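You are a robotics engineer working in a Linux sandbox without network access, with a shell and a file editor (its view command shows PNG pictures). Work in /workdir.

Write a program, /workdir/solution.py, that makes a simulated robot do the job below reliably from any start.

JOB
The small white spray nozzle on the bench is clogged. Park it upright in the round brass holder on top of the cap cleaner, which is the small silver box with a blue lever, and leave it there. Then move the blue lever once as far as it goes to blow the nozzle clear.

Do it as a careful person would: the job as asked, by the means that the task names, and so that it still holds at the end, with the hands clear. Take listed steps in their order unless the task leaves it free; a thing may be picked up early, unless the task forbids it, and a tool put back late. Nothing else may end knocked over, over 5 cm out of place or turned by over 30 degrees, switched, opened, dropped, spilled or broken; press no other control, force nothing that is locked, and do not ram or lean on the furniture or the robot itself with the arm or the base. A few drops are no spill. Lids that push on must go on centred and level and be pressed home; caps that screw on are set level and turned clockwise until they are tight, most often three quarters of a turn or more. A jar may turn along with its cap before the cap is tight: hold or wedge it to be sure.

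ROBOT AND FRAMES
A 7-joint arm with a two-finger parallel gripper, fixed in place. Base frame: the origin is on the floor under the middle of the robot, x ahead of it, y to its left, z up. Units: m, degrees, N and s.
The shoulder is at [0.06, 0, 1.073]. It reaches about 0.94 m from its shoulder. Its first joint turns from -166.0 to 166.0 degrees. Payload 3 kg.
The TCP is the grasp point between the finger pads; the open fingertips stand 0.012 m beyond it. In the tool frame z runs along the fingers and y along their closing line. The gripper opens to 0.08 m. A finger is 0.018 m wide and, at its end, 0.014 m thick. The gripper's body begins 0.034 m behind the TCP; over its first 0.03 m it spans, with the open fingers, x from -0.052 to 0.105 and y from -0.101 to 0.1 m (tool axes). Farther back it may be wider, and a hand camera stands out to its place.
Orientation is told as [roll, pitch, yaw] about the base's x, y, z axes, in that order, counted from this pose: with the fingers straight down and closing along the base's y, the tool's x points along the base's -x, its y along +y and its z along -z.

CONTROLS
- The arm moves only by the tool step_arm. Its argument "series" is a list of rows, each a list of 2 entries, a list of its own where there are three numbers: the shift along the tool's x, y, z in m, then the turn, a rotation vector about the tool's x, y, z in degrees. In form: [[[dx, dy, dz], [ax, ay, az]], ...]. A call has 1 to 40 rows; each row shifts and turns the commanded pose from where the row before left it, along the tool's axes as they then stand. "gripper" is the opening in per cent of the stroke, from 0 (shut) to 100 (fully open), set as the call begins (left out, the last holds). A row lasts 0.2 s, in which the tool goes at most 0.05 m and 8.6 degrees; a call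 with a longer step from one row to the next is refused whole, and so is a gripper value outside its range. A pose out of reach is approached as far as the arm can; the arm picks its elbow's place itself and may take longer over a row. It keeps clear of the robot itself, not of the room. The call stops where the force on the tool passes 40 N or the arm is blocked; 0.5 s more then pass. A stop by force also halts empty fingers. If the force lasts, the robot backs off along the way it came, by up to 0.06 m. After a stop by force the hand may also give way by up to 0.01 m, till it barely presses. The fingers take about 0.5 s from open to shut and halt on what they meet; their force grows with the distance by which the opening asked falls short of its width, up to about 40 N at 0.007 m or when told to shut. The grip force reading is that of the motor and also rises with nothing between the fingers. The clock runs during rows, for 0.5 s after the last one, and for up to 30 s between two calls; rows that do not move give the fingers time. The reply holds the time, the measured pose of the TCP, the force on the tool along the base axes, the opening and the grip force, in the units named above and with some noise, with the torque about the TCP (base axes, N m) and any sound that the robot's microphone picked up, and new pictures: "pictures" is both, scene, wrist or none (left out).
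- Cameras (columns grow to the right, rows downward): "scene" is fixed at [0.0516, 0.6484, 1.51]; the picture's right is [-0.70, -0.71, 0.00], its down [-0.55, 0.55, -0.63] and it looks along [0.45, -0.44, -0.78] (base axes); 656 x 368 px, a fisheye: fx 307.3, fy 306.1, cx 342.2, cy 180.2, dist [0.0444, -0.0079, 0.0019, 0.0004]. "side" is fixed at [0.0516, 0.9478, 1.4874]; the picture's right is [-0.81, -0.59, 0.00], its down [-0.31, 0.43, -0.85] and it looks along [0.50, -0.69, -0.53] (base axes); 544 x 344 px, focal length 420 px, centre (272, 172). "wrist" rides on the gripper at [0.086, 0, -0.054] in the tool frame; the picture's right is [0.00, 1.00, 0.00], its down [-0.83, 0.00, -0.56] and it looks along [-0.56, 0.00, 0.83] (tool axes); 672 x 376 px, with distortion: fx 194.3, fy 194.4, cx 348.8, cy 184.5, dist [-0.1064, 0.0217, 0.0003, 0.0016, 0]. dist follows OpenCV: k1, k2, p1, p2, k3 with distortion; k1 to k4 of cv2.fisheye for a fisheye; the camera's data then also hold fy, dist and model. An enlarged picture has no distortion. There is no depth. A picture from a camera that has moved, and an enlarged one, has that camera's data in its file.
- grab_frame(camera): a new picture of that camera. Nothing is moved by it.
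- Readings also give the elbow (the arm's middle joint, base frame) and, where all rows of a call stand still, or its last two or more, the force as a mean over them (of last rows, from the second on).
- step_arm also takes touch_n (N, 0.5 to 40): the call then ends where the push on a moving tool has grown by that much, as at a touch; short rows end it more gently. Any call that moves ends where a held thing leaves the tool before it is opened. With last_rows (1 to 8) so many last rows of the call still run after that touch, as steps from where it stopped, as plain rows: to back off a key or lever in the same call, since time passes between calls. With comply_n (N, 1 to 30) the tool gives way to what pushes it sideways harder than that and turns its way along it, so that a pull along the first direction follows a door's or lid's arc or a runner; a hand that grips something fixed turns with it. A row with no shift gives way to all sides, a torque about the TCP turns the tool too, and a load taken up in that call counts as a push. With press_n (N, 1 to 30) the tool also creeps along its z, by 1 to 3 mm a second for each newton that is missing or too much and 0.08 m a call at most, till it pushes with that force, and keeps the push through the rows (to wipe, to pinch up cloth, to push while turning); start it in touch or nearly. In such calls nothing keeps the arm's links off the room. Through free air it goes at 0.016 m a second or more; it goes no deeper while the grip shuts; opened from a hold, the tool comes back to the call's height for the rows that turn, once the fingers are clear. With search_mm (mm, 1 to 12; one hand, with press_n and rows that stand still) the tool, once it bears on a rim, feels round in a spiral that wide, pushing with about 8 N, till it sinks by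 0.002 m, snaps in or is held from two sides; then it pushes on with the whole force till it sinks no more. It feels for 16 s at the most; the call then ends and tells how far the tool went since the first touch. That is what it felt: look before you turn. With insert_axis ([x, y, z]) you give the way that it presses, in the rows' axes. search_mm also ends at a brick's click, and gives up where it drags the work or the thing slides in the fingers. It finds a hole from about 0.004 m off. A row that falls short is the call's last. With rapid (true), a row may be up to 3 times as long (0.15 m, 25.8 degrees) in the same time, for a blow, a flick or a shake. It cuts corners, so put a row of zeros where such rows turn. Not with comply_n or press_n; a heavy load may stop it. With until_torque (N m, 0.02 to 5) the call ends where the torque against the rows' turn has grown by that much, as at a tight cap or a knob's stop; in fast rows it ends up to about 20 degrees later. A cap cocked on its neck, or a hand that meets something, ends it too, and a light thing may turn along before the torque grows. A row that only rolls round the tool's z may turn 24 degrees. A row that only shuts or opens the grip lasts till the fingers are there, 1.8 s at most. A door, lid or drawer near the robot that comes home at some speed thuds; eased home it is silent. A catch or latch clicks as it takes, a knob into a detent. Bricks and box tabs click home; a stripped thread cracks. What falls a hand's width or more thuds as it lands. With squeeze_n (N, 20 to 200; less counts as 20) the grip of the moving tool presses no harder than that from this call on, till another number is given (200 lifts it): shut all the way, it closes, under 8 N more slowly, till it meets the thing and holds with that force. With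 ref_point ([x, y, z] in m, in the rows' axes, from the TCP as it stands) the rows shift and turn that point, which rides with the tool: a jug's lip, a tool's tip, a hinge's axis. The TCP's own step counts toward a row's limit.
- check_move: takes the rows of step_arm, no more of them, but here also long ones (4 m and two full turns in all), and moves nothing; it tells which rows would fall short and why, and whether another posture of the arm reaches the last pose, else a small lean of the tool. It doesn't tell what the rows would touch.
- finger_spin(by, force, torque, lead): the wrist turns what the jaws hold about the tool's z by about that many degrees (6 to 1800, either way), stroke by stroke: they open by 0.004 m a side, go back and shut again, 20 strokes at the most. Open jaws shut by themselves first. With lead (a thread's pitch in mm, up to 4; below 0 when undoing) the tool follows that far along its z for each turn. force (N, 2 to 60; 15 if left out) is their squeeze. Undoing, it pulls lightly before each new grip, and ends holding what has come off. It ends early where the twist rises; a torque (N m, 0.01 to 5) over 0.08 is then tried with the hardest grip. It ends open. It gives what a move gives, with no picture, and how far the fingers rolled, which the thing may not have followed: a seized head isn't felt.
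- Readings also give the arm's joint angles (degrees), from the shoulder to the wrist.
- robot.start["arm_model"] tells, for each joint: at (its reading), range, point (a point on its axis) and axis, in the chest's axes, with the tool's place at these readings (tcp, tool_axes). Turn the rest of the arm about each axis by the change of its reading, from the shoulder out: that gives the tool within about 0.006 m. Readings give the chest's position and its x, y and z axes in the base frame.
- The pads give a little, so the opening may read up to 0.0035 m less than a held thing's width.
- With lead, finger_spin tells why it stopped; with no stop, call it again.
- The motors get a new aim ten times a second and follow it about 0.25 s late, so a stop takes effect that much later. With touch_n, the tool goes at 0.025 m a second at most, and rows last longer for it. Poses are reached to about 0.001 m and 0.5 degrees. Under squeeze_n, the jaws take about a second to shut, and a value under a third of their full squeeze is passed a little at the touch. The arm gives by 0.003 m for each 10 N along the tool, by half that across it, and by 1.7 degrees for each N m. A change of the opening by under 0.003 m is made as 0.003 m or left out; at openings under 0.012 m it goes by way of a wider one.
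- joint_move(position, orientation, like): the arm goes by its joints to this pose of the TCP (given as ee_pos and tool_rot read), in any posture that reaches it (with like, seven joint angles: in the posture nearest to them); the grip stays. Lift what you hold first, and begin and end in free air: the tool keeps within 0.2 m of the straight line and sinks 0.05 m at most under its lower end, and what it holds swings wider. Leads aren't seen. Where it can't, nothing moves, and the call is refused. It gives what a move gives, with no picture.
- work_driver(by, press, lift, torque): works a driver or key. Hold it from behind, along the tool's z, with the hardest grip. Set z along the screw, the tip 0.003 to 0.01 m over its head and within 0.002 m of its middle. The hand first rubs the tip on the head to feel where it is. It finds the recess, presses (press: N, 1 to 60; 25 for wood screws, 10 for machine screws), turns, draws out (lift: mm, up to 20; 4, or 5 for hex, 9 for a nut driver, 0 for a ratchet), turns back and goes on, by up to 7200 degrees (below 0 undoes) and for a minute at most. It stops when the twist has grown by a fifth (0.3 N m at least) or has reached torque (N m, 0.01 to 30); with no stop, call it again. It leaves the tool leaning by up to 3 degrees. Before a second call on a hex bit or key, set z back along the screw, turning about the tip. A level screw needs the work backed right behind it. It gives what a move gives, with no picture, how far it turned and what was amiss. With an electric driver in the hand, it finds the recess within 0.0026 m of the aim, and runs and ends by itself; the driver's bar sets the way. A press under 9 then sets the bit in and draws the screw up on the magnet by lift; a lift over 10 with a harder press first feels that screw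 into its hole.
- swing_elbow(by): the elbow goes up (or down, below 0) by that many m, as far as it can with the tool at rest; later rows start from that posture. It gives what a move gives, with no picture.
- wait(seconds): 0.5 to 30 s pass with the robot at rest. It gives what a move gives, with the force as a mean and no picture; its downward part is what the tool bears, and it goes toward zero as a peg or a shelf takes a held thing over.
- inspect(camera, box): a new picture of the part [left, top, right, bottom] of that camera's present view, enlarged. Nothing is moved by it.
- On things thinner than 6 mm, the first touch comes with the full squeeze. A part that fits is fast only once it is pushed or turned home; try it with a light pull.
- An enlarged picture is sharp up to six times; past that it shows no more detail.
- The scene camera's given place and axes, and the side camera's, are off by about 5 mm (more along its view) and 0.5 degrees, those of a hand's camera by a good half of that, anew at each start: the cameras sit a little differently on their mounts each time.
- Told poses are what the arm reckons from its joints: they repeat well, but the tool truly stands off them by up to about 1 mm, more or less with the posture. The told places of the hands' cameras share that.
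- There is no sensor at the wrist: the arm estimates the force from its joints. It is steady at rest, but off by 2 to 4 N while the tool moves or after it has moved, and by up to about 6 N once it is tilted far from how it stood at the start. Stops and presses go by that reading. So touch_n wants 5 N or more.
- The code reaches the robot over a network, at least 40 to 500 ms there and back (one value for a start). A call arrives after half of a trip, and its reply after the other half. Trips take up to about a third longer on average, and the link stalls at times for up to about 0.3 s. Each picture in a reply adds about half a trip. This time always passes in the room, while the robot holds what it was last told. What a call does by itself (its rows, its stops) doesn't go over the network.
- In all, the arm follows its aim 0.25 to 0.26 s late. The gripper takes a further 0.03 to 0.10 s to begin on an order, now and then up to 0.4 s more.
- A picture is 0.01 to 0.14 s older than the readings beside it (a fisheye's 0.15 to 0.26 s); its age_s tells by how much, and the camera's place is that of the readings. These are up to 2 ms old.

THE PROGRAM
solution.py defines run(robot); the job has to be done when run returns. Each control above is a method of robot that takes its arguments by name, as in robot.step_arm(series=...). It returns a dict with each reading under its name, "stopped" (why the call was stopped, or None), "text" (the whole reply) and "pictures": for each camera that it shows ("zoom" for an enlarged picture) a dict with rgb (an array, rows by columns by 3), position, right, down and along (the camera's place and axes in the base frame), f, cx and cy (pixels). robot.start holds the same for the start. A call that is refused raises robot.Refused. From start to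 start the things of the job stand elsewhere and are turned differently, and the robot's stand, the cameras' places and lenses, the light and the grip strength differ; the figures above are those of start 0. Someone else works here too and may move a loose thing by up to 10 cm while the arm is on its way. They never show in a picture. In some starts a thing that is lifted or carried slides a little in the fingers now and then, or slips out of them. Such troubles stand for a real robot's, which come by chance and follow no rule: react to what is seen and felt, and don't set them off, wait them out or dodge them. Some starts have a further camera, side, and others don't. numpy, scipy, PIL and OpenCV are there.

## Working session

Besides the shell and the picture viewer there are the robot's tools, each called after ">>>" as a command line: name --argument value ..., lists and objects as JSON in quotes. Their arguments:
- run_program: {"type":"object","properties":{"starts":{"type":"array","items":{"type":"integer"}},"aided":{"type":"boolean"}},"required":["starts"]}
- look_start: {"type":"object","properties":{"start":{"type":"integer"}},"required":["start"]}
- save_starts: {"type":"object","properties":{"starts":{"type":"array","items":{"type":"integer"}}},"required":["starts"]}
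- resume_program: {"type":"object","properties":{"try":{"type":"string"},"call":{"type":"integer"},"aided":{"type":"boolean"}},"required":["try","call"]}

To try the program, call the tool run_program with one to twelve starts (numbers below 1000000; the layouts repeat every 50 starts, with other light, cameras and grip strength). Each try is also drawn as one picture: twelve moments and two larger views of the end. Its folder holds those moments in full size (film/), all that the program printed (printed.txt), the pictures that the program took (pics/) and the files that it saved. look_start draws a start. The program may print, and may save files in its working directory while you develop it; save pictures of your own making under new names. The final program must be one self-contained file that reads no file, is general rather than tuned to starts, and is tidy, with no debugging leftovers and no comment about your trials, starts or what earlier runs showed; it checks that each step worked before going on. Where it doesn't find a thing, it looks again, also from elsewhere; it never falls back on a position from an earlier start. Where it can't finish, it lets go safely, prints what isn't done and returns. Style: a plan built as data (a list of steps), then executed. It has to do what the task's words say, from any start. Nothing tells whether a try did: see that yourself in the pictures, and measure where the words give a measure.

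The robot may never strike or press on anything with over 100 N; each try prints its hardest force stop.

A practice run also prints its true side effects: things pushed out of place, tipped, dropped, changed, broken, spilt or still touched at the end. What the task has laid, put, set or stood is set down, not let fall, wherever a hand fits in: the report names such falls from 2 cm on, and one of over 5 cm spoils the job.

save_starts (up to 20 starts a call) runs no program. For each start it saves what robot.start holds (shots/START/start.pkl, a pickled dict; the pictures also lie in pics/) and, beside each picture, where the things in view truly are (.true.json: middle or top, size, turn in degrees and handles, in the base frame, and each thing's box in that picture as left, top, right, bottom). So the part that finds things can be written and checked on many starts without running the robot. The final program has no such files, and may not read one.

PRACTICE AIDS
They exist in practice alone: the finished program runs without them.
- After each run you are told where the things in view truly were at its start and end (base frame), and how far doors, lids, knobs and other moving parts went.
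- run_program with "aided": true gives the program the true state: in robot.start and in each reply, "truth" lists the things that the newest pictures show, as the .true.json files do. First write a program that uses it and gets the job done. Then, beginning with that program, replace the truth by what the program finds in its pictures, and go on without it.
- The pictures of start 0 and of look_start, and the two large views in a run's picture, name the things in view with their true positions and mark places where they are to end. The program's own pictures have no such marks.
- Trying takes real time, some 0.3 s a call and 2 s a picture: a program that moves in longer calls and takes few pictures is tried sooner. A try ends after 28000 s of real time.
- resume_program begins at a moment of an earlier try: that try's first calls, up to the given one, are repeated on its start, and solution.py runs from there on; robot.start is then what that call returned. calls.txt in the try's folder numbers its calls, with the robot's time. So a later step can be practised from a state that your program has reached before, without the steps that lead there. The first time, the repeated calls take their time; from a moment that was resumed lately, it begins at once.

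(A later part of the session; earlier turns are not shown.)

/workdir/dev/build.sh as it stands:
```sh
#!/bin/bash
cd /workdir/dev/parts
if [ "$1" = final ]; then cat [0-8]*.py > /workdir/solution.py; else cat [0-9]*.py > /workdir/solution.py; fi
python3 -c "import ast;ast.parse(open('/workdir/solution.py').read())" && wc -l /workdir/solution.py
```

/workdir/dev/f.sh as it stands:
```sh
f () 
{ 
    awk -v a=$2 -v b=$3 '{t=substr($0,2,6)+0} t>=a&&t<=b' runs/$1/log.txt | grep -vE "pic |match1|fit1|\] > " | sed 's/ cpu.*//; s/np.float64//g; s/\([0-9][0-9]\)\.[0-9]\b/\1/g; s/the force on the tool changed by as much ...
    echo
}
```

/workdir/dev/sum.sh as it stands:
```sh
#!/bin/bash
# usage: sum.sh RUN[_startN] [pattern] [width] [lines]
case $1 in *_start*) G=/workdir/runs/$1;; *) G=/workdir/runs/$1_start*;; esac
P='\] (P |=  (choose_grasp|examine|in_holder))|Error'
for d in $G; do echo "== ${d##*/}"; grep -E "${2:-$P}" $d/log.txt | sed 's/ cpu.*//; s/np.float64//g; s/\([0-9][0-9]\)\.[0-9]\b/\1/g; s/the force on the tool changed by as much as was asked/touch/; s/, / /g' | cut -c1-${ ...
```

>>> run_program --starts '[40,41,42,43,44,45,46,47,48,49]'

```text
start 40: the program ran to its end; ended at 196 s after 86 calls; force stops 0; side effects: none; picture: runs/031_start40/film.png
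truly, at the start (base frame, m): clogged nozzle middle [0.483, -0.179, 0.887], turned 162.0 degrees; cap cleaner spigot top [0.537, -0.368, 0.944], turned 135.0 degrees; cap cleaner air lever middle [0.503, -0.412, 0.977], turned to -0.0 degrees (shut 0.0, open 35.0); ink bottle cap middle [0.58, -0.099, 1.021], turned -135.0 degrees; ink bottle cap middle [0.636, -0.042, 1.021], turned -135.0 degrees; ink bottle middle [0.58, -0.099, 0.947], turned -135.0 degrees; ink bottle middle [0.636, -0.042, 0.947], turned -135.0 degrees; stirring stick middle [0.774, 0.102, 0.988], turned -135.0 degrees; ink mixer switch middle [0.694, -0.142, 0.906], turned to -0.0 degrees (shut 0.0, open 50.0); ink mixer cup middle [0.735, -0.226, 0.975], slid to -0.0 (shut 0.0, open 0.005); stirring stick middle [0.81, 0.067, 0.988], turned -135.0 degrees
truly, at the end (base frame, m): clogged nozzle middle [0.537, -0.367, 0.951], turned -58.0 degrees; cap cleaner spigot top [0.537, -0.368, 0.944], turned 135.0 degrees; cap cleaner air lever middle [0.503, -0.412, 0.977], turned to -0.0 degrees (shut 0.0, open 35.0); ink bottle cap middle [0.58, -0.099, 1.021], turned -135.0 degrees; ink bottle middle [0.58, -0.099, 0.947], turned -135.0 degrees; ink bottle cap middle [0.636, -0.042, 1.021], turned -135.0 degrees; ink mixer cup middle [0.735, -0.226, 0.975], slid to -0.0 (shut 0.0, open 0.005); ink bottle middle [0.636, -0.042, 0.947], turned -135.0 degrees; ink mixer switch middle [0.694, -0.142, 0.906], turned to -0.0 degrees (shut 0.0, open 50.0)
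truly, parts that move: cap cleaner air lever turns from 0 (shut) to 35 (open) degrees: -0 at the start, -0 to 35 on the way, -0 at the end; ink mixer switch turns from 0 (shut) to 50 (open) degrees: -0 at the start, -0 to -0 on the way, -0 at the end; ink mixer cup slides from 0 (shut) to 5 (open) mm: -0 at the start, -0 to -0 on the way, -0 at the end; compressor switch turns from 0 (shut) to 50 (open) degrees: -0 at the start, -0 to -0 on the way, -0 at the end; compressor drain valve turns from 0 (shut) to 90 (open) degrees: 0 at the start, 0 to 0 on the way, 0 at the end; black tint pump slides from 0 (shut) to 13 (open) mm: -0 at the start, -0 to -0 on the way, -0 at the end; blue tint pump slides from 0 (shut) to 13 (open) mm: -0 at the start, -0 to -0 on the way, -0 at the end; yellow tint pump slides from 0 (shut) to 13 (open) mm: -0 at the start, -0 to -0 on the way, -0 at the end
The nozzle stands in the holder and the lever has been moved once to its stop.

start 41: the program ran to its end; ended at 159 s after 87 calls; force stops 0; side effects: none; picture: runs/031_start41/film.png
truly, at the start (base frame, m): clogged nozzle middle [0.503, 0.131, 0.887], turned 129.0 degrees; cap cleaner spigot top [0.64, 0.17, 0.944], turned -180.0 degrees; cap cleaner air lever middle [0.647, 0.114, 0.977], turned to -0.0 degrees (shut 0.0, open 35.0); ink bottle cap middle [0.48, 0.39, 1.021], turned -90.0 degrees; ink bottle cap middle [0.48, 0.47, 1.021], turned -90.0 degrees; ink bottle middle [0.48, 0.39, 0.947], turned -90.0 degrees; ink bottle middle [0.48, 0.47, 0.947], turned -90.0 degrees
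truly, at the end (base frame, m): clogged nozzle middle [0.639, 0.17, 0.951], turned 131.0 degrees; cap cleaner spigot top [0.64, 0.17, 0.944], turned -180.0 degrees; cap cleaner air lever middle [0.647, 0.114, 0.977], turned to -0.0 degrees (shut 0.0, open 35.0); ink bottle cap middle [0.48, 0.39, 1.021], turned -90.0 degrees; ink bottle middle [0.48, 0.39, 0.947], turned -90.0 degrees; ink bottle cap middle [0.48, 0.47, 1.021], turned -90.0 degrees; ink mixer cup middle [0.68, 0.41, 0.975], slid to -0.0 (shut 0.0, open 0.005); ink bottle middle [0.48, 0.47, 0.947], turned -90.0 degrees; ink mixer switch middle [0.591, 0.44, 0.906], turned to -0.0 degrees (shut 0.0, open 50.0); clogged caps dish middle [0.5, -0.112, 0.888], turned -90.0 degrees
truly, parts that move: cap cleaner air lever turns from 0 (shut) to 35 (open) degrees: -0 at the start, -0 to 35 on the way, -0 at the end; ink mixer cup slides from 0 (shut) to 5 (open) mm: -0 at the start, -0 to -0 on the way, -0 at the end; ink mixer switch turns from 0 (shut) to 50 (open) degrees: -0 at the start, -0 to -0 on the way, -0 at the end; compressor switch turns from 0 (shut) to 50 (open) degrees: -0 at the start, -0 to -0 on the way, -0 at the end; compressor drain valve turns from 0 (shut) to 90 (open) degrees: 0 at the start, 0 to 0 on the way, 0 at the end; black tint pump slides from 0 (shut) to 13 (open) mm: -0 at the start, -0 to -0 on the way, -0 at the end; blue tint pump slides from 0 (shut) to 13 (open) mm: -0 at the start, -0 to -0 on the way, -0 at the end; yellow tint pump slides from 0 (shut) to 13 (open) mm: -0 at the start, -0 to -0 on the way, -0 at the end
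The nozzle stands in the holder and the lever has been moved once to its stop.

start 42: the program ran to its end; ended at 165 s after 88 calls; force stops 0; side effects: none; picture: runs/031_start42/film.png
truly, at the start (base frame, m): clogged nozzle middle [0.076, 0.443, 0.887], turned 83.0 degrees; cap cleaner spigot top [0.297, 0.537, 0.944], turned -135.0 degrees; cap cleaner air lever middle [0.341, 0.503, 0.977], turned to -0.0 degrees (shut 0.0, open 35.0); compressor switch middle [0.676, 0.28, 1.059], turned to -0.0 degrees (shut 0.0, open 50.0); clogged caps dish middle [0.31, 0.268, 0.888], turned -45.0 degrees; compressor drain valve middle [0.66, 0.236, 0.949], turned to 0.0 degrees (shut 0.0, open 90.0)
truly, at the end (base frame, m): clogged nozzle middle [0.297, 0.537, 0.951], turned 53.0 degrees; cap cleaner spigot top [0.297, 0.537, 0.944], turned -135.0 degrees; cap cleaner air lever middle [0.341, 0.503, 0.977], turned to -0.0 degrees (shut 0.0, open 35.0); ink bottle cap middle [0.028, 0.58, 1.021], turned -45.0 degrees; ink bottle middle [0.028, 0.58, 0.947], turned -45.0 degrees; ink bottle cap middle [-0.028, 0.636, 1.021], turned -45.0 degrees; clogged caps dish middle [0.31, 0.268, 0.888], turned -45.0 degrees; ink mixer cup middle [0.155, 0.735, 0.975], slid to -0.0 (shut 0.0, open 0.005); ink bottle middle [-0.028, 0.636, 0.947], turned -45.0 degrees; ink mixer switch middle [0.072, 0.694, 0.906], turned to -0.0 degrees (shut 0.0, open 50.0)
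truly, parts that move: cap cleaner air lever turns from 0 (shut) to 35 (open) degrees: -0 at the start, -0 to 35 on the way, -0 at the end; compressor switch turns from 0 (shut) to 50 (open) degrees: -0 at the start, -0 to -0 on the way, -0 at the end; compressor drain valve turns from 0 (shut) to 90 (open) degrees: 0 at the start, 0 to 0 on the way, 0 at the end; ink mixer cup slides from 0 (shut) to 5 (open) mm: -0 at the start, -0 to -0 on the way, -0 at the end; ink mixer switch turns from 0 (shut) to 50 (open) degrees: -0 at the start, -0 to -0 on the way, -0 at the end; black tint pump slides from 0 (shut) to 13 (open) mm: -0 at the start, -0 to -0 on the way, -0 at the end; blue tint pump slides from 0 (shut) to 13 (open) mm: -0 at the start, -0 to -0 on the way, -0 at the end; yellow tint pump slides from 0 (shut) to 13 (open) mm: -0 at the start, -0 to -0 on the way, -0 at the end
The nozzle stands in the holder and the lever has been moved once to its stop.

start 43: the program ran to its end; ended at 169 s after 87 calls; force stops 0; side effects: none; picture: runs/031_start43/film.png
truly, at the start (base frame, m): clogged nozzle middle [0.309, 0.364, 0.887], turned -36.0 degrees; cap cleaner spigot top [0.332, 0.502, 0.944], turned -135.0 degrees; cap cleaner air lever middle [0.377, 0.467, 0.977], turned to -0.0 degrees (shut 0.0, open 35.0); compressor switch middle [0.712, 0.245, 1.059], turned to -0.0 degrees (shut 0.0, open 50.0); clogged caps dish middle [0.426, 0.313, 0.888], turned -45.0 degrees; compressor drain valve middle [0.695, 0.2, 0.949], turned to 0.0 degrees (shut 0.0, open 90.0)
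truly, at the end (base frame, m): clogged nozzle middle [0.333, 0.504, 0.951], turned -45.0 degrees; cap cleaner spigot top [0.332, 0.502, 0.944], turned -135.0 degrees; cap cleaner air lever middle [0.377, 0.467, 0.977], turned to -0.0 degrees (shut 0.0, open 35.0); ink bottle cap middle [0.064, 0.544, 1.021], turned -45.0 degrees; ink bottle middle [0.064, 0.544, 0.947], turned -45.0 degrees; ink bottle cap middle [0.007, 0.601, 1.021], turned -45.0 degrees; clogged caps dish middle [0.426, 0.313, 0.888], turned -45.0 degrees; ink mixer cup middle [0.191, 0.7, 0.975], slid to -0.0 (shut 0.0, open 0.005); ink bottle middle [0.007, 0.601, 0.947], turned -45.0 degrees; ink mixer switch middle [0.107, 0.659, 0.906], turned to -0.0 degrees (shut 0.0, open 50.0)
truly, parts that move: cap cleaner air lever turns from 0 (shut) to 35 (open) degrees: -0 at the start, -0 to 35 on the way, -0 at the end; compressor switch turns from 0 (shut) to 50 (open) degrees: -0 at the start, -0 to -0 on the way, -0 at the end; compressor drain valve turns from 0 (shut) to 90 (open) degrees: 0 at the start, 0 to 0 on the way, 0 at the end; ink mixer cup slides from 0 (shut) to 5 (open) mm: -0 at the start, -0 to -0 on the way, -0 at the end; ink mixer switch turns from 0 (shut) to 50 (open) degrees: -0 at the start, -0 to -0 on the way, -0 at the end; black tint pump slides from 0 (shut) to 13 (open) mm: -0 at the start, -0 to -0 on the way, -0 at the end; yellow tint pump slides from 0 (shut) to 13 (open) mm: -0 at the start, -0 to -0 on the way, -0 at the end; right aerosol bench drawer slides from 0 (shut) to 360 (open) mm: 0 at the start, 0 to 0 on the way, 0 at the end
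The nozzle stands in the holder and the lever has been moved once to its stop.

start 44: the program ran to its end; ended at 323 s after 184 calls; force stops 0; side effects: none; picture: runs/031_start44/film.png
truly, at the start (base frame, m): clogged nozzle middle [0.211, 0.378, 0.887], turned -158.0 degrees; cap cleaner spigot top [0.368, 0.467, 0.944], turned -135.0 degrees; cap cleaner air lever middle [0.412, 0.432, 0.977], turned to -0.0 degrees (shut 0.0, open 35.0); clogged caps dish middle [0.499, 0.138, 0.888], turned -45.0 degrees
truly, at the end (base frame, m): clogged nozzle middle [0.367, 0.466, 0.951], turned -124.0 degrees; cap cleaner spigot top [0.368, 0.467, 0.944], turned -135.0 degrees; cap cleaner air lever middle [0.412, 0.432, 0.977], turned to -0.0 degrees (shut 0.0, open 35.0); ink bottle cap middle [0.099, 0.509, 1.021], turned -45.0 degrees; ink bottle middle [0.099, 0.509, 0.947], turned -45.0 degrees; ink bottle cap middle [0.042, 0.566, 1.021], turned -45.0 degrees; ink mixer cup middle [0.226, 0.665, 0.975], slid to -0.0 (shut 0.0, open 0.005); ink bottle middle [0.042, 0.566, 0.947], turned -45.0 degrees; ink mixer switch middle [0.142, 0.623, 0.906], turned to -0.0 degrees (shut 0.0, open 50.0)
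truly, parts that move: cap cleaner air lever turns from 0 (shut) to 35 (open) degrees: -0 at the start, -0 to 35 on the way, -0 at the end; ink mixer cup slides from 0 (shut) to 5 (open) mm: -0 at the start, -0 to -0 on the way, -0 at the end; ink mixer switch turns from 0 (shut) to 50 (open) degrees: -0 at the start, -0 to -0 on the way, -0 at the end; compressor switch turns from 0 (shut) to 50 (open) degrees: -0 at the start, -0 to -0 on the way, -0 at the end; compressor drain valve turns from 0 (shut) to 90 (open) degrees: 0 at the start, 0 to 0 on the way, 0 at the end; black tint pump slides from 0 (shut) to 13 (open) mm: -0 at the start, -0 to -0 on the way, -0 at the end; right aerosol bench drawer slides from 0 (shut) to 360 (open) mm: 0 at the start, 0 to 0 on the way, 0 at the end
Could not park the nozzle in the holder: the nozzle slipped out of the fingers.
The nozzle stands in the holder and the lever has been moved once to its stop.

start 45: the program ran to its end; ended at 167 s after 85 calls; force stops 0; side effects: none; picture: runs/031_start45/film.png
truly, at the start (base frame, m): clogged nozzle middle [0.353, 0.36, 0.887], turned 24.0 degrees; cap cleaner spigot top [0.368, 0.537, 0.944], turned -135.0 degrees; cap cleaner air lever middle [0.412, 0.503, 0.977], turned to -0.0 degrees (shut 0.0, open 35.0); clogged caps dish middle [0.478, 0.229, 0.888], turned -45.0 degrees; compressor switch middle [0.747, 0.28, 1.059], turned to -0.0 degrees (shut 0.0, open 50.0)
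truly, at the end (base frame, m): clogged nozzle middle [0.367, 0.537, 0.951], turned 25.0 degrees; cap cleaner spigot top [0.368, 0.537, 0.944], turned -135.0 degrees; cap cleaner air lever middle [0.412, 0.503, 0.977], turned to -0.0 degrees (shut 0.0, open 35.0); ink bottle cap middle [0.099, 0.58, 1.021], turned -45.0 degrees; ink bottle middle [0.099, 0.58, 0.947], turned -45.0 degrees; ink bottle cap middle [0.042, 0.636, 1.021], turned -45.0 degrees; ink mixer cup middle [0.226, 0.735, 0.975], slid to -0.0 (shut 0.0, open 0.005); ink bottle middle [0.042, 0.636, 0.947], turned -45.0 degrees; ink mixer switch middle [0.142, 0.694, 0.906], turned to -0.0 degrees (shut 0.0, open 50.0); clogged caps dish middle [0.478, 0.229, 0.888], turned -45.0 degrees
truly, parts that move: cap cleaner air lever turns from 0 (shut) to 35 (open) degrees: -0 at the start, -0 to 35 on the way, -0 at the end; compressor switch turns from 0 (shut) to 50 (open) degrees: -0 at the start, -0 to -0 on the way, -0 at the end; ink mixer cup slides from 0 (shut) to 5 (open) mm: -0 at the start, -0 to -0 on the way, -0 at the end; ink mixer switch turns from 0 (shut) to 50 (open) degrees: -0 at the start, -0 to -0 on the way, -0 at the end; compressor drain valve turns from 0 (shut) to 90 (open) degrees: 0 at the start, 0 to 0 on the way, 0 at the end; black tint pump slides from 0 (shut) to 13 (open) mm: -0 at the start, -0 to -0 on the way, -0 at the end
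The nozzle stands in the holder and the lever has been moved once to its stop.

start 46: the program ran to its end; ended at 197 s after 108 calls; force stops 0; side effects: none; picture: runs/031_start46/film.png
truly, at the start (base frame, m): clogged nozzle middle [0.6, -0.004, 0.887], turned 69.0 degrees; cap cleaner spigot top [0.59, 0.12, 0.944], turned 180.0 degrees; cap cleaner air lever middle [0.597, 0.064, 0.977], turned to -0.0 degrees (shut 0.0, open 35.0); compressor switch middle [0.676, -0.33, 1.059], turned to -0.0 degrees (shut 0.0, open 50.0); clogged caps dish middle [0.45, -0.128, 0.888], turned -90.0 degrees; compressor drain valve middle [0.633, -0.35, 0.949], turned to 0.0 degrees (shut 0.0, open 90.0)
truly, at the end (base frame, m): clogged nozzle middle [0.589, 0.119, 0.951], turned 64.0 degrees; cap cleaner spigot top [0.59, 0.12, 0.944], turned 180.0 degrees; cap cleaner air lever middle [0.597, 0.064, 0.977], turned to -0.0 degrees (shut 0.0, open 35.0); ink bottle cap middle [0.43, 0.34, 1.021], turned -90.0 degrees; ink bottle middle [0.43, 0.34, 0.947], turned -90.0 degrees; ink bottle cap middle [0.43, 0.42, 1.021], turned -90.0 degrees; ink mixer cup middle [0.63, 0.36, 0.975], slid to -0.0 (shut 0.0, open 0.005); ink bottle middle [0.43, 0.42, 0.947], turned -90.0 degrees; clogged caps dish middle [0.45, -0.128, 0.888], turned -90.0 degrees; ink mixer switch middle [0.542, 0.39, 0.906], turned to -0.0 degrees (shut 0.0, open 50.0)
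truly, parts that move: cap cleaner air lever turns from 0 (shut) to 35 (open) degrees: -0 at the start, -0 to 35 on the way, -0 at the end; compressor switch turns from 0 (shut) to 50 (open) degrees: -0 at the start, -0 to -0 on the way, -0 at the end; compressor drain valve turns from 0 (shut) to 90 (open) degrees: 0 at the start, 0 to 0 on the way, 0 at the end; ink mixer cup slides from 0 (shut) to 5 (open) mm: -0 at the start, -0 to -0 on the way, -0 at the end; ink mixer switch turns from 0 (shut) to 50 (open) degrees: -0 at the start, -0 to -0 on the way, -0 at the end; yellow tint pump slides from 0 (shut) to 13 (open) mm: -0 at the start, -0 to -0 on the way, -0 at the end; right aerosol bench drawer slides from 0 (shut) to 360 (open) mm: 0 at the start, 0 to 0 on the way, 0 at the end
The nozzle stands in the holder and the lever has been moved once to its stop.

start 47: the program ran to its end; ended at 175 s after 91 calls; force stops 0; side effects: none; picture: runs/031_start47/film.png
truly, at the start (base frame, m): clogged nozzle middle [0.118, 0.665, 0.887], turned 13.0 degrees; cap cleaner spigot top [0.085, 0.75, 0.944], turned -135.0 degrees; cap cleaner air lever middle [0.129, 0.715, 0.977], turned to -0.0 degrees (shut 0.0, open 35.0); compressor switch middle [0.464, 0.493, 1.059], turned to -0.0 degrees (shut 0.0, open 50.0); red spray paint nozzle middle [0.509, -0.014, 1.068], slid to -0.0 (shut 0.0, open 0.003); compressor drain valve middle [0.448, 0.448, 0.949], turned to 0.0 degrees (shut 0.0, open 90.0); red spray paint middle [0.509, -0.014, 0.968], turned 135.0 degrees
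truly, at the end (base frame, m): clogged nozzle middle [0.118, 0.665, 0.887], turned 13.0 degrees; cap cleaner spigot top [0.085, 0.75, 0.944], turned -135.0 degrees; cap cleaner air lever middle [0.129, 0.715, 0.977], turned to -0.0 degrees (shut 0.0, open 35.0); ink bottle cap middle [-0.184, 0.792, 1.021], turned -45.0 degrees; ink mixer cup middle [-0.057, 0.948, 0.975], slid to -0.0 (shut 0.0, open 0.005); ink bottle middle [-0.184, 0.792, 0.947], turned -45.0 degrees; ink bottle cap middle [-0.241, 0.848, 1.021], turned -45.0 degrees; clogged caps dish middle [0.081, 0.555, 0.888], turned -45.0 degrees; ink mixer switch middle [-0.141, 0.906, 0.906], turned to -0.0 degrees (shut 0.0, open 50.0); ink bottle middle [-0.241, 0.848, 0.947], turned -45.0 degrees
truly, parts that move: cap cleaner air lever turns from 0 (shut) to 35 (open) degrees: -0 at the start, -0 to -0 on the way, -0 at the end; compressor switch turns from 0 (shut) to 50 (open) degrees: -0 at the start, -0 to -0 on the way, -0 at the end; red spray paint nozzle slides from 0 (shut) to 3 (open) mm: -0 at the start, -0 to -0 on the way, -0 at the end; compressor drain valve turns from 0 (shut) to 90 (open) degrees: 0 at the start, 0 to 0 on the way, 0 at the end; ink mixer cup slides from 0 (shut) to 5 (open) mm: -0 at the start, -0 to -0 on the way, -0 at the end; ink mixer switch turns from 0 (shut) to 50 (open) degrees: -0 at the start, -0 to -0 on the way, -0 at the end
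Could not map the bench: the pose is out of reach.
Could not map the bench: the pose is out of reach.
Could not map the bench: the pose is out of reach.
Not done: find the cap cleaner; map the bench; measure the holder; find the nozzle; stand the nozzle where it can be taken; pick up the nozzle; park the nozzle in the holder; see that the nozzle stands in the holder; move the lever once to its stop; see that the nozzle has stayed in the holder; take the hand clear.

start 48: the program ran to its end; ended at 507 s after 266 calls; force stops 0; side effects: none; picture: runs/031_start48/film.png
truly, at the start (base frame, m): clogged nozzle middle [0.153, 0.665, 0.887], turned -161.0 degrees; cap cleaner spigot top [0.403, 0.502, 0.944], turned -135.0 degrees; cap cleaner air lever middle [0.448, 0.467, 0.977], turned to -0.0 degrees (shut 0.0, open 35.0); ink bottle cap middle [0.134, 0.544, 1.021], turned -45.0 degrees; ink bottle cap middle [0.078, 0.601, 1.021], turned -45.0 degrees; ink bottle middle [0.134, 0.544, 0.947], turned -45.0 degrees; ink bottle middle [0.078, 0.601, 0.947], turned -45.0 degrees; stirring stick middle [-0.067, 0.739, 0.988], turned -45.0 degrees
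truly, at the end (base frame, m): clogged nozzle middle [0.403, 0.502, 0.951], turned 69.0 degrees; cap cleaner spigot top [0.403, 0.502, 0.944], turned -135.0 degrees; cap cleaner air lever middle [0.448, 0.467, 0.977], turned to -0.0 degrees (shut 0.0, open 35.0); ink bottle cap middle [0.134, 0.544, 1.021], turned -45.0 degrees; clogged caps dish middle [0.369, 0.338, 0.888], turned -45.0 degrees; ink bottle middle [0.134, 0.544, 0.947], turned -45.0 degrees; ink bottle cap middle [0.078, 0.601, 1.021], turned -45.0 degrees; ink mixer cup middle [0.262, 0.7, 0.975], slid to -0.0 (shut 0.0, open 0.005); ink bottle middle [0.078, 0.601, 0.947], turned -45.0 degrees; ink mixer switch middle [0.178, 0.659, 0.906], turned to 0.9 degrees (shut 0.0, open 50.0)
truly, parts that move: cap cleaner air lever turns from 0 (shut) to 35 (open) degrees: -0 at the start, -0 to 35 on the way, -0 at the end; ink mixer cup slides from 0 (shut) to 5 (open) mm: -0 at the start, -0 to -0 on the way, -0 at the end; ink mixer switch turns from 0 (shut) to 50 (open) degrees: -0 at the start, -0 to 0.9 on the way, 0.9 at the end; compressor switch turns from 0 (shut) to 50 (open) degrees: -0 at the start, -0 to -0 on the way, -0 at the end; compressor drain valve turns from 0 (shut) to 90 (open) degrees: 0 at the start, 0 to 0 on the way, 0 at the end; black tint pump slides from 0 (shut) to 13 (open) mm: -0 at the start, -0 to -0 on the way, -0 at the end; blue tint pump slides from 0 (shut) to 13 (open) mm: -0 at the start, -0 to -0 on the way, -0 at the end; yellow tint pump slides from 0 (shut) to 13 (open) mm: -0 at the start, -0 to -0 on the way, -0 at the end
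Could not stand the nozzle where it can be taken: stopped in row 5: the force on the tool changed by as much as was asked.
Could not stand the nozzle where it can be taken: stopped in row 6: the force on the tool changed by as much as was asked.
Could not stand the nozzle where it can be taken: stopped in row 6: the force on the tool changed by as much as was asked.
Could not stand the nozzle where it can be taken: stopped in row 25: the force on the tool changed by as much as was asked.
Could not stand the nozzle where it can be taken: stopped in row 7: the force on the tool changed by as much as was asked.
Could not stand the nozzle where it can be taken: the hand met something on its way down.
Could not stand the nozzle where it can be taken: stopped in row 7: the force on the tool changed by as much as was asked.
Could not stand the nozzle where it can be taken: the fingers missed the nozzle.
The nozzle stands in the holder and the lever has been moved once to its stop.

start 49: the program ran to its end; ended at 233 s after 129 calls; force stops 0; side effects: none; picture: runs/031_start49/film.png
truly, at the start (base frame, m): clogged nozzle middle [0.219, -0.727, 0.887], turned -17.0 degrees; cap cleaner spigot top [0.12, -0.69, 0.944], turned 90.0 degrees; cap cleaner air lever middle [0.064, -0.697, 0.977], turned to -0.0 degrees (shut 0.0, open 35.0); ink bottle cap middle [0.34, -0.53, 1.021], turned -180.0 degrees; clogged caps dish middle [-0.004, -0.55, 0.888], turned -180.0 degrees; ink bottle middle [0.34, -0.53, 0.947], turned -180.0 degrees; ink bottle cap middle [0.42, -0.53, 1.021], turned -180.0 degrees; ink mixer cup middle [0.36, -0.73, 0.975], slid to -0.0 (shut 0.0, open 0.005); ink bottle middle [0.42, -0.53, 0.947], turned -180.0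 degrees; ink mixer switch middle [0.39, -0.641, 0.906], turned to -0.0 degrees (shut 0.0, open 50.0)
truly, at the end (base frame, m): clogged nozzle middle [0.121, -0.689, 0.951], turned -47.0 degrees; cap cleaner spigot top [0.12, -0.69, 0.944], turned 90.0 degrees; cap cleaner air lever middle [0.064, -0.697, 0.977], turned to -0.0 degrees (shut 0.0, open 35.0); ink bottle cap middle [0.34, -0.53, 1.021], turned -180.0 degrees; clogged caps dish middle [-0.004, -0.55, 0.888], turned -180.0 degrees; ink bottle middle [0.34, -0.53, 0.947], turned -180.0 degrees; ink bottle cap middle [0.42, -0.53, 1.021], turned -180.0 degrees; ink mixer cup middle [0.36, -0.73, 0.975], slid to -0.0 (shut 0.0, open 0.005); ink bottle middle [0.42, -0.53, 0.947], turned -180.0 degrees; ink mixer switch middle [0.39, -0.641, 0.906], turned to -0.0 degrees (shut 0.0, open 50.0)
truly, parts that move: cap cleaner air lever turns from 0 (shut) to 35 (open) degrees: -0 at the start, -0 to 35 on the way, -0 at the end; ink mixer cup slides from 0 (shut) to 5 (open) mm: -0 at the start, -0 to -0 on the way, -0 at the end; ink mixer switch turns from 0 (shut) to 50 (open) degrees: -0 at the start, -0 to -0 on the way, -0 at the end; compressor switch turns from 0 (shut) to 50 (open) degrees: -0 at the start, -0 to -0 on the way, -0 at the end; compressor drain valve turns from 0 (shut) to 90 (open) degrees: 0 at the start, 0 to 0 on the way, 0 at the end; black tint pump slides from 0 (shut) to 13 (open) mm: -0 at the start, -0 to -0 on the way, -0 at the end; right aerosol bench drawer slides from 0 (shut) to 360 (open) mm: 0 at the start, 0 to 0 on the way, 0 at the end
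The nozzle stands in the holder and the lever has been moved once to its stop.
```

```bash
cd /workdir; dev/build.sh; sed -n 1,45p runs/031_start47/calls.txt | cut -c1-170 | tail -28
```

```text
1708 /workdir/solution.py
18 33.5 s step_arm
19 33.8 s grab_frame
20 40.3 s step_arm
21 40.7 s grab_frame
22 43.1 s step_arm
23 43.5 s grab_frame
24 44.0 s inspect
25 46.4 s step_arm
26 46.8 s grab_frame
27 47.3 s inspect
28 49.7 s step_arm
29 50.2 s grab_frame
30 53.4 s step_arm
31 60.6 s step_arm
32 61.0 s grab_frame
33 64.4 s step_arm
34 64.7 s grab_frame
35 68.2 s step_arm
36 68.5 s grab_frame
37 75.9 s step_arm
38 76.2 s grab_frame
39 76.7 s inspect
40 81.3 s step_arm
41 81.7 s grab_frame
42 85.1 s step_arm
43 85.5 s grab_frame
44 86.0 s inspect
45 88.4 s step_arm
```

>>> run_program --starts '[47,48]' --aided true

```text
start 47: the program ran to its end; ended at 176 s after 91 calls; force stops 0; side effects: none; picture: runs/032_start47/film.png
truly, at the start (base frame, m): clogged nozzle middle [0.118, 0.665, 0.887], turned 13.0 degrees; cap cleaner spigot top [0.085, 0.75, 0.944], turned -135.0 degrees; cap cleaner air lever middle [0.129, 0.715, 0.977], turned to -0.0 degrees (shut 0.0, open 35.0); compressor switch middle [0.464, 0.493, 1.059], turned to -0.0 degrees (shut 0.0, open 50.0); red spray paint nozzle middle [0.509, -0.014, 1.068], slid to -0.0 (shut 0.0, open 0.003); compressor drain valve middle [0.448, 0.448, 0.949], turned to 0.0 degrees (shut 0.0, open 90.0); red spray paint middle [0.509, -0.014, 0.968], turned 135.0 degrees
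truly, at the end (base frame, m): clogged nozzle middle [0.118, 0.665, 0.887], turned 13.0 degrees; cap cleaner spigot top [0.085, 0.75, 0.944], turned -135.0 degrees; cap cleaner air lever middle [0.129, 0.715, 0.977], turned to -0.0 degrees (shut 0.0, open 35.0); ink bottle cap middle [-0.184, 0.792, 1.021], turned -45.0 degrees; ink mixer cup middle [-0.057, 0.948, 0.975], slid to -0.0 (shut 0.0, open 0.005); ink bottle middle [-0.184, 0.792, 0.947], turned -45.0 degrees; ink bottle cap middle [-0.241, 0.848, 1.021], turned -45.0 degrees; clogged caps dish middle [0.081, 0.555, 0.888], turned -45.0 degrees; ink mixer switch middle [-0.141, 0.906, 0.906], turned to -0.0 degrees (shut 0.0, open 50.0); ink bottle middle [-0.241, 0.848, 0.947], turned -45.0 degrees
truly, parts that move: cap cleaner air lever turns from 0 (shut) to 35 (open) degrees: -0 at the start, -0 to -0 on the way, -0 at the end; compressor switch turns from 0 (shut) to 50 (open) degrees: -0 at the start, -0 to -0 on the way, -0 at the end; red spray paint nozzle slides from 0 (shut) to 3 (open) mm: -0 at the start, -0 to -0 on the way, -0 at the end; compressor drain valve turns from 0 (shut) to 90 (open) degrees: 0 at the start, 0 to 0 on the way, 0 at the end; ink mixer cup slides from 0 (shut) to 5 (open) mm: -0 at the start, -0 to -0 on the way, -0 at the end; ink mixer switch turns from 0 (shut) to 50 (open) degrees: -0 at the start, -0 to -0 on the way, -0 at the end
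175.3 3 e holder; take the hand clear.

start 48: the program ran to its end; ended at 255 s after 138 calls; force stops 0; side effects: none; picture: runs/032_start48/film.png
truly, at the start (base frame, m): clogged nozzle middle [0.153, 0.665, 0.887], turned -161.0 degrees; cap cleaner spigot top [0.403, 0.502, 0.944], turned -135.0 degrees; cap cleaner air lever middle [0.448, 0.467, 0.977], turned to -0.0 degrees (shut 0.0, open 35.0); ink bottle cap middle [0.134, 0.544, 1.021], turned -45.0 degrees; ink bottle cap middle [0.078, 0.601, 1.021], turned -45.0 degrees; ink bottle middle [0.134, 0.544, 0.947], turned -45.0 degrees; ink bottle middle [0.078, 0.601, 0.947], turned -45.0 degrees; stirring stick middle [-0.067, 0.739, 0.988], turned -45.0 degrees
truly, at the end (base frame, m): clogged nozzle middle [0.402, 0.502, 0.951], turned -1.0 degrees; cap cleaner spigot top [0.403, 0.502, 0.944], turned -135.0 degrees; cap cleaner air lever middle [0.448, 0.467, 0.977], turned to -0.0 degrees (shut 0.0, open 35.0); ink bottle cap middle [0.134, 0.544, 1.021], turned -45.0 degrees; clogged caps dish middle [0.369, 0.338, 0.888], turned -45.0 degrees; ink bottle middle [0.134, 0.544, 0.947], turned -45.0 degrees; ink bottle cap middle [0.078, 0.601, 1.021], turned -45.0 degrees; ink mixer cup middle [0.262, 0.7, 0.975], slid to -0.0 (shut 0.0, open 0.005); ink bottle middle [0.078, 0.601, 0.947], turned -45.0 degrees; ink mixer switch middle [0.178, 0.659, 0.906], turned to -0.0 degrees (shut 0.0, open 50.0)
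truly, parts that move: cap cleaner air lever turns from 0 (shut) to 35 (open) degrees: -0 at the start, -0 to 35 on the way, -0 at the end; ink mixer cup slides from 0 (shut) to 5 (open) mm: -0 at the start, -0 to -0 on the way, -0 at the end; ink mixer switch turns from 0 (shut) to 50 (open) degrees: -0 at the start, -0 to -0 on the way, -0 at the end; compressor switch turns from 0 (shut) to 50 (open) degrees: -0 at the start, -0 to -0 on the way, -0 at the end; compressor drain valve turns from 0 (shut) to 90 (open) degrees: 0 at the start, 0 to 0 on the way, 0 at the end; black tint pump slides from 0 (shut) to 13 (open) mm: -0 at the start, -0 to -0 on the way, -0 at the end; blue tint pump slides from 0 (shut) to 13 (open) mm: -0 at the start, -0 to -0 on the way, -0 at the end; yellow tint pump slides from 0 (shut) to 13 (open) mm: -0 at the start, -0 to -0 on the way, -0 at the end
254.9 1 s been moved once to its stop.
```

```bash
cd /workdir; . dev/f.sh; f 032_start47 0 62 | cut -c1-170; dev/sum.sh 032_start48 '\] (P |> drag|=  (choose_grasp|examine|way))|Error|passed|40 N|touch_n.: 9' 170 22
```

```text
[   2.1]    call 1 7 {} [0.3211 0.2302 1.2627] [0.0 -0.1 -18] F [1.6 -0.5 1.0] gap 0.08 [28 -37 8.6 124 5.1 92 54] 
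[   5.9]    call 3 12 {} [0.3211 0.2306 1.2626] [0.1 0.1 41] F [0.9 0.0 0.5] gap 0.08 [43 -36 -1.7 124 -0.9 91 1.0] 
[   9.7]    call 5 12 {} [0.3212 0.2307 1.2624] [-0.1 0.0 101] F [0.6 -0.7 1.5] gap 0.08 [58 -37 -11 124 -7.0 92 -51] 
[   9.7] =  camera_shift (array([-0.0021 -0.0024  0.0045]) 0.6393170356750488)
[   9.7] =  spot_cleaner (array([  0.0857   0.7391   0.8807 318.9531]) 0.5893538195508595)
[  16]    call 7 18 {} [-0.0271 0.6094 1.2017] [-0.1 0.0 49] F [0.8 0.0 0.9] gap 0.08 [73 11 27 86 -5.4 83 52] 
[  16] =  spot_cleaner (array([  0.0781   0.747    0.8864 315.8281]) 0.6469366896075506)
[  16] =  fit_cleaner (array([  0.085    0.7476   0.8824 314.9923]) array([-0.0079  0.0176  0.012 ]) (0.7232211472811523))
[  16] =  fit_cleaner (array([  0.0849   0.7476   0.8824 314.9897]) array([-0.0079  0.0182  0.0124]) (0.741958299168834))
[  16] =  fit_cleaner (array([  0.085    0.7476   0.8823 315.0021]) array([-0.0072  0.0174  0.0119]) (0.7364323682991076))
[  16] =  fit_cleaner (array([  0.085    0.7476   0.8824 314.9785]) array([-0.0075  0.0184  0.0125]) (0.7228545213187183))
[  21]    call 10 12 {} [0.1983 0.3945 1.2022] [0.0 -0.1 45] F [0.0 0.5 0.7] gap 0.08 [62 -25 7.0 125 3.0 80 22] 
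[  25]    call 12 12 {} [0.0435 0.5504 1.2018] [0.0 -0.1 44] F [1.4 -0.2 0.3] gap 0.08 [67 -2.4 23 101 0.9 80 46] 
[  28]    call 15 7 {} [-0.0877 0.6028 1.203] [0.1 0.4 44] F [0.8 0.1 0.9] gap 0.08 [76 12 30 84 -6.2 84 62] 
[  32]    call 18 7 {} [-0.1603 0.5789 1.2029] [0.1 -0.1 44] F [0.0 0.5 -0.5] gap 0.08 [81 12 33 85 -7.1 84 70] 
[  39]    call 20 27 {} [-0.0811 0.6863 1.2019] [0.2 20 -134] F [0.0 1.0 -0.1] gap 0.08 [72 26 46 74 -38 81 -106] 
[  42]    call 22 7 {} [0.0072 0.6977 1.2025] [-0.3 19 -135] F [-0.6 0.7 0.1] gap 0.08 [63 24 45 77 -35 76 -114] 
[  45]    call 25 7 {} [0.1274 0.6619 1.2027] [0.1 19 -135] F [-1.1 0.0 -0.2] gap 0.08 [47 13 45 90 -25 67 -126] 
[  48]    call 28 7 {} [0.2543 0.5354 1.2021] [0.1 19 -135] F [0.4 0.1 -0.7] gap 0.08 [33 -11 35 115 -2.1 56 -153] 
[  53]    call 30 12 {} [0.0542 0.7383 1.2026] [-0.2 29 -175] F [1.4 0.7 1.5] gap 0.08 [89 51 34 28 -57 107 -88]  out of reach approached as far as the arm can: row 10 (r
[  53] !  survey the pose is out of reach
[  53] !  map_bench the pose is out of reach
[  53] P  Could not map the bench: the pose is out of reach.
[  61]    call 31 32 {} [0.3209 0.2304 1.2621] [0.4 0.1 -18] F [1.5 0.5 1.2] gap 0.08 [13 -39 18 124 11 92 46] 

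== 032_start48
[  58] =  way (([-23 -24 134] 46 35) 'room' [93 46] [46] 'z' [242 242 242 188 134 134 134])
[  60] =  way (([-290 -58 134] 270 18) 'room' [46 36] [24] 'z' [134 138 138 161 159 159 134])
[  66] =  way (([-282 -33 130] 75 0) 'room' [35 38] [22] 'z' [133 143 166 153 156 139 130])
[  73] =  examine ([-290 -64 11] ([-291 -63 7.0] [0.0 0.0 1.0]))
[  73] =  choose_grasp (([-317 -54 17] 250 0) 1 'gap' 80 'room' 5.8 1.39)
[  73] =  way (([-302 -106 243] 75 35) 'room' [36 47] [36] 'z' [129 129 129 186 243 243 243])
[  81] =  way (([-266 32 225] 75 0) 'room' [47 40] [40] 'z' [243 243 243 234 225 225 225])
[  84] =  way (([-192 -62 225] 0 0) 'room' [40 50] [40] 'z' [226 226 226 226 225 225 225])
[  87] =  way (([-265 -159 225] 285 0) 'room' [50 59] [50] 'z' [225 225 225 225 225 225 225])
[  91] =  way (([-361 -134 225] 225 0) 'room' [59 36] [35] 'z' [225 225 225 225 225 225 225])
[  94] =  way (([-158 -138 192] 330 -15) 'room' [37 73] [37] 'z' [225 225 225 209 192 192 192])
[  99] =  choose_grasp (([-303 -56 18] 240 -10) 1 'gap' 54 'room' 4.9 1.49)
[ 112] =  way (([-303 -56 30] 240 -10) 'room' [73 5.2] [5.2] 'z' [192 192 192 212 109 50 30])
[ 119]    call 66 9 {'touch_n': 9} [0.1491 0.6813 0.9168] [0.2 -10 14] F [-0.2 2.3 0.9] gap 0.0542 [70 33 16 96 -24 49 84] stopped in row 9: touch; the commanded pose now
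[ 122] P  Could not stand the nozzle where it can be taken: stopped in row 9: touch.
[ 122] =  way (([-288 -57 130] 240 18) 'room' [14 35] [14] 'z' [47 47 70 100 130 130 130])
[ 126] =  way (([-300 -32 126] 105 0) 'room' [36 33] [33] 'z' [130 130 130 202 126 126 126])
[ 134] =  examine ([-291 -63 7.0] None)
[ 134] =  way (([-279 -106 243] 105 35) 'room' [33 61] [33] 'z' [126 126 126 185 243 243 243])
[ 141] =  way (([-205 -13 225] 30 0) 'room' [61 54] [50] 'z' [243 243 243 234 225 225 225])
[ 145] =  way (([-158 -138 192] 330 -15) 'room' [54 73] [50] 'z' [225 225 225 209 192 192 192])
[ 148] =  way (([-344 -68 89] 75 0) 'room' [74 37] [24] 'z' [193 208 208 208 159 105 89])
```

View /workdir/runs/031_start48/film.png

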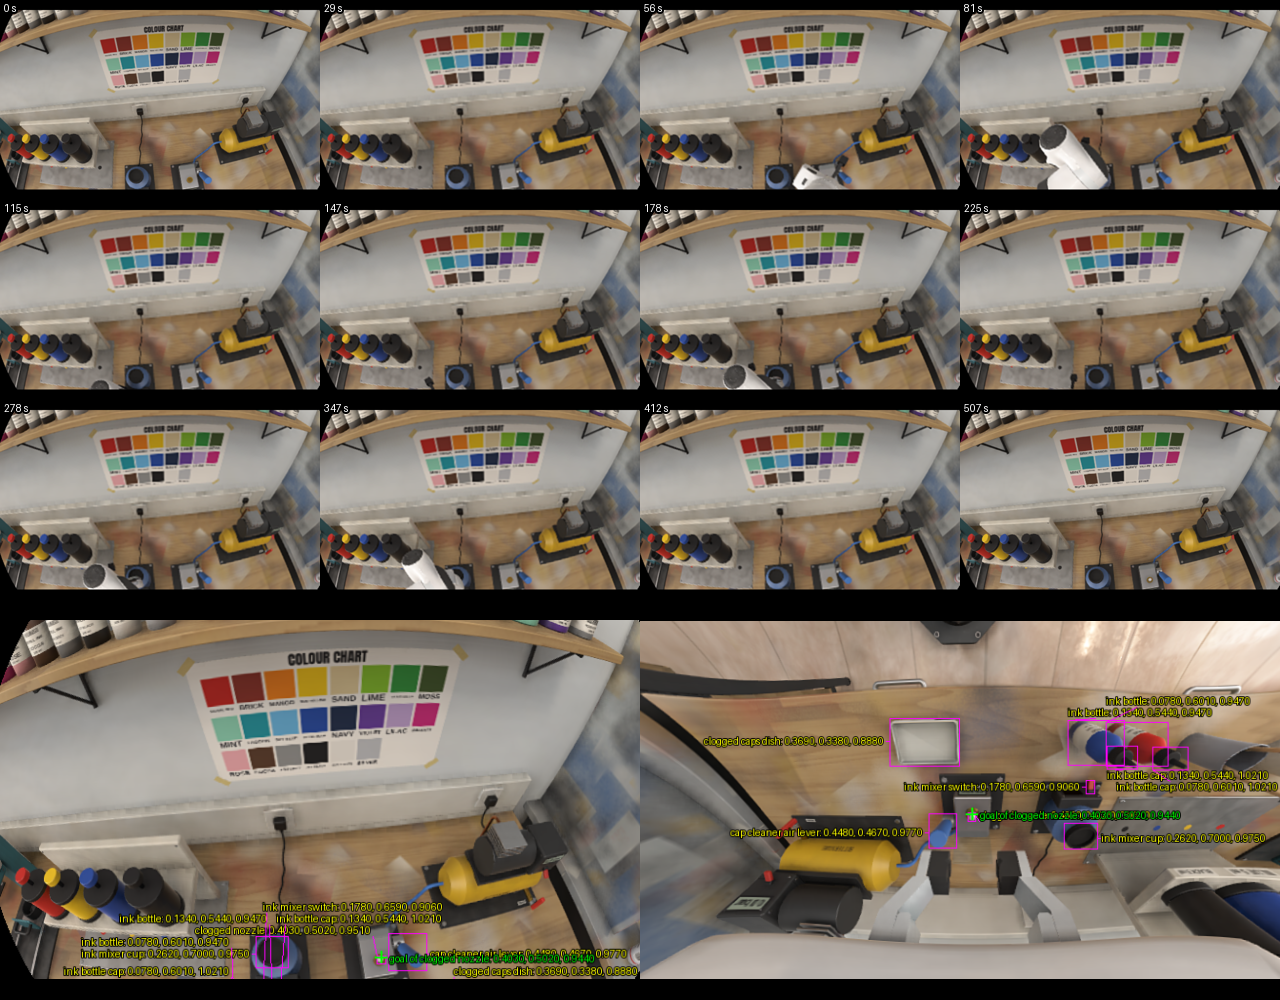

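```bash
cd /workdir; ls; ls dev dev/parts; wc -l dev/parts/*; cat dev/build.sh; cat dev/sum.sh; cat dev/f.sh
```

```text
dev
pics
runs
shots
solution.py
start0
tab.py
dev:
base.py
build.sh
cal.pkl
dish_test.py
ed.py
f.sh
final_031.py
kin.py
lib.py
m1.py
meas.py
mont.py
old_collect.py
parts
parts_022
parts_030
parts_031
parts_pre_mix
parts_v1
ref.py
runs
sum.sh
t_c.py
t_cal.py
t_cal2.py
t_cl.py
t_d.py
t_dim.py
t_dish.py
t_dof.py
t_ex.py
t_ex2.py
t_f.py
t_f2.py
t_g.py
t_g2.py
t_h.py
t_h2.py
t_k.py
t_low.py
t_m.py
t_n.py
t_o.py
t_p.py
t_ref.py
t_s.py
t_s2.py
t_sign.py
t_t.py
t_touch.py
t_w.py
t_ws.py
tab2.py

dev/parts:
00_head.py
10_core.py
20_calib.py
30_cleaner.py
40_map.py
50_nozzle.py
60_arm.py
70_job.py
80_plan.py
90_dev.py
   11 dev/parts/00_head.py
  203 dev/parts/10_core.py
   31 dev/parts/20_calib.py
  109 dev/parts/30_cleaner.py
  239 dev/parts/40_map.py
  154 dev/parts/50_nozzle.py
  288 dev/parts/60_arm.py
  520 dev/parts/70_job.py
   48 dev/parts/80_plan.py
  105 dev/parts/90_dev.py
 1708 total
#!/bin/bash
cd /workdir/dev/parts
if [ "$1" = final ]; then cat [0-8]*.py > /workdir/solution.py; else cat [0-9]*.py > /workdir/solution.py; fi
python3 -c "import ast;ast.parse(open('/workdir/solution.py').read())" && wc -l /workdir/solution.py
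#!/bin/bash
# usage: sum.sh RUN[_startN] [pattern] [width] [lines]
case $1 in *_start*) G=/workdir/runs/$1;; *) G=/workdir/runs/$1_start*;; esac
P='\] (P |=  (choose_grasp|examine|in_holder))|Error'
for d in $G; do echo "== ${d##*/}"; grep -E "${2:-$P}" $d/log.txt | sed 's/ cpu.*//; s/np.float64//g; s/\([0-9][0-9]\)\.[0-9]\b/\1/g; s/the force on the tool changed by as much as was asked/touch/; s/, / /g' | cut -c1-${3:-150} | head -${4:-40}; done
f () 
{ 
    awk -v a=$2 -v b=$3 '{t=substr($0,2,6)+0} t>=a&&t<=b' runs/$1/log.txt | grep -vE "pic |match1|fit1|\] > " | sed 's/ cpu.*//; s/np.float64//g; s/\([0-9][0-9]\)\.[0-9]\b/\1/g; s/the force on the tool changed by as much as was asked.*/touch/; s/, / /g' | cut -c1-200;
    echo
}
```

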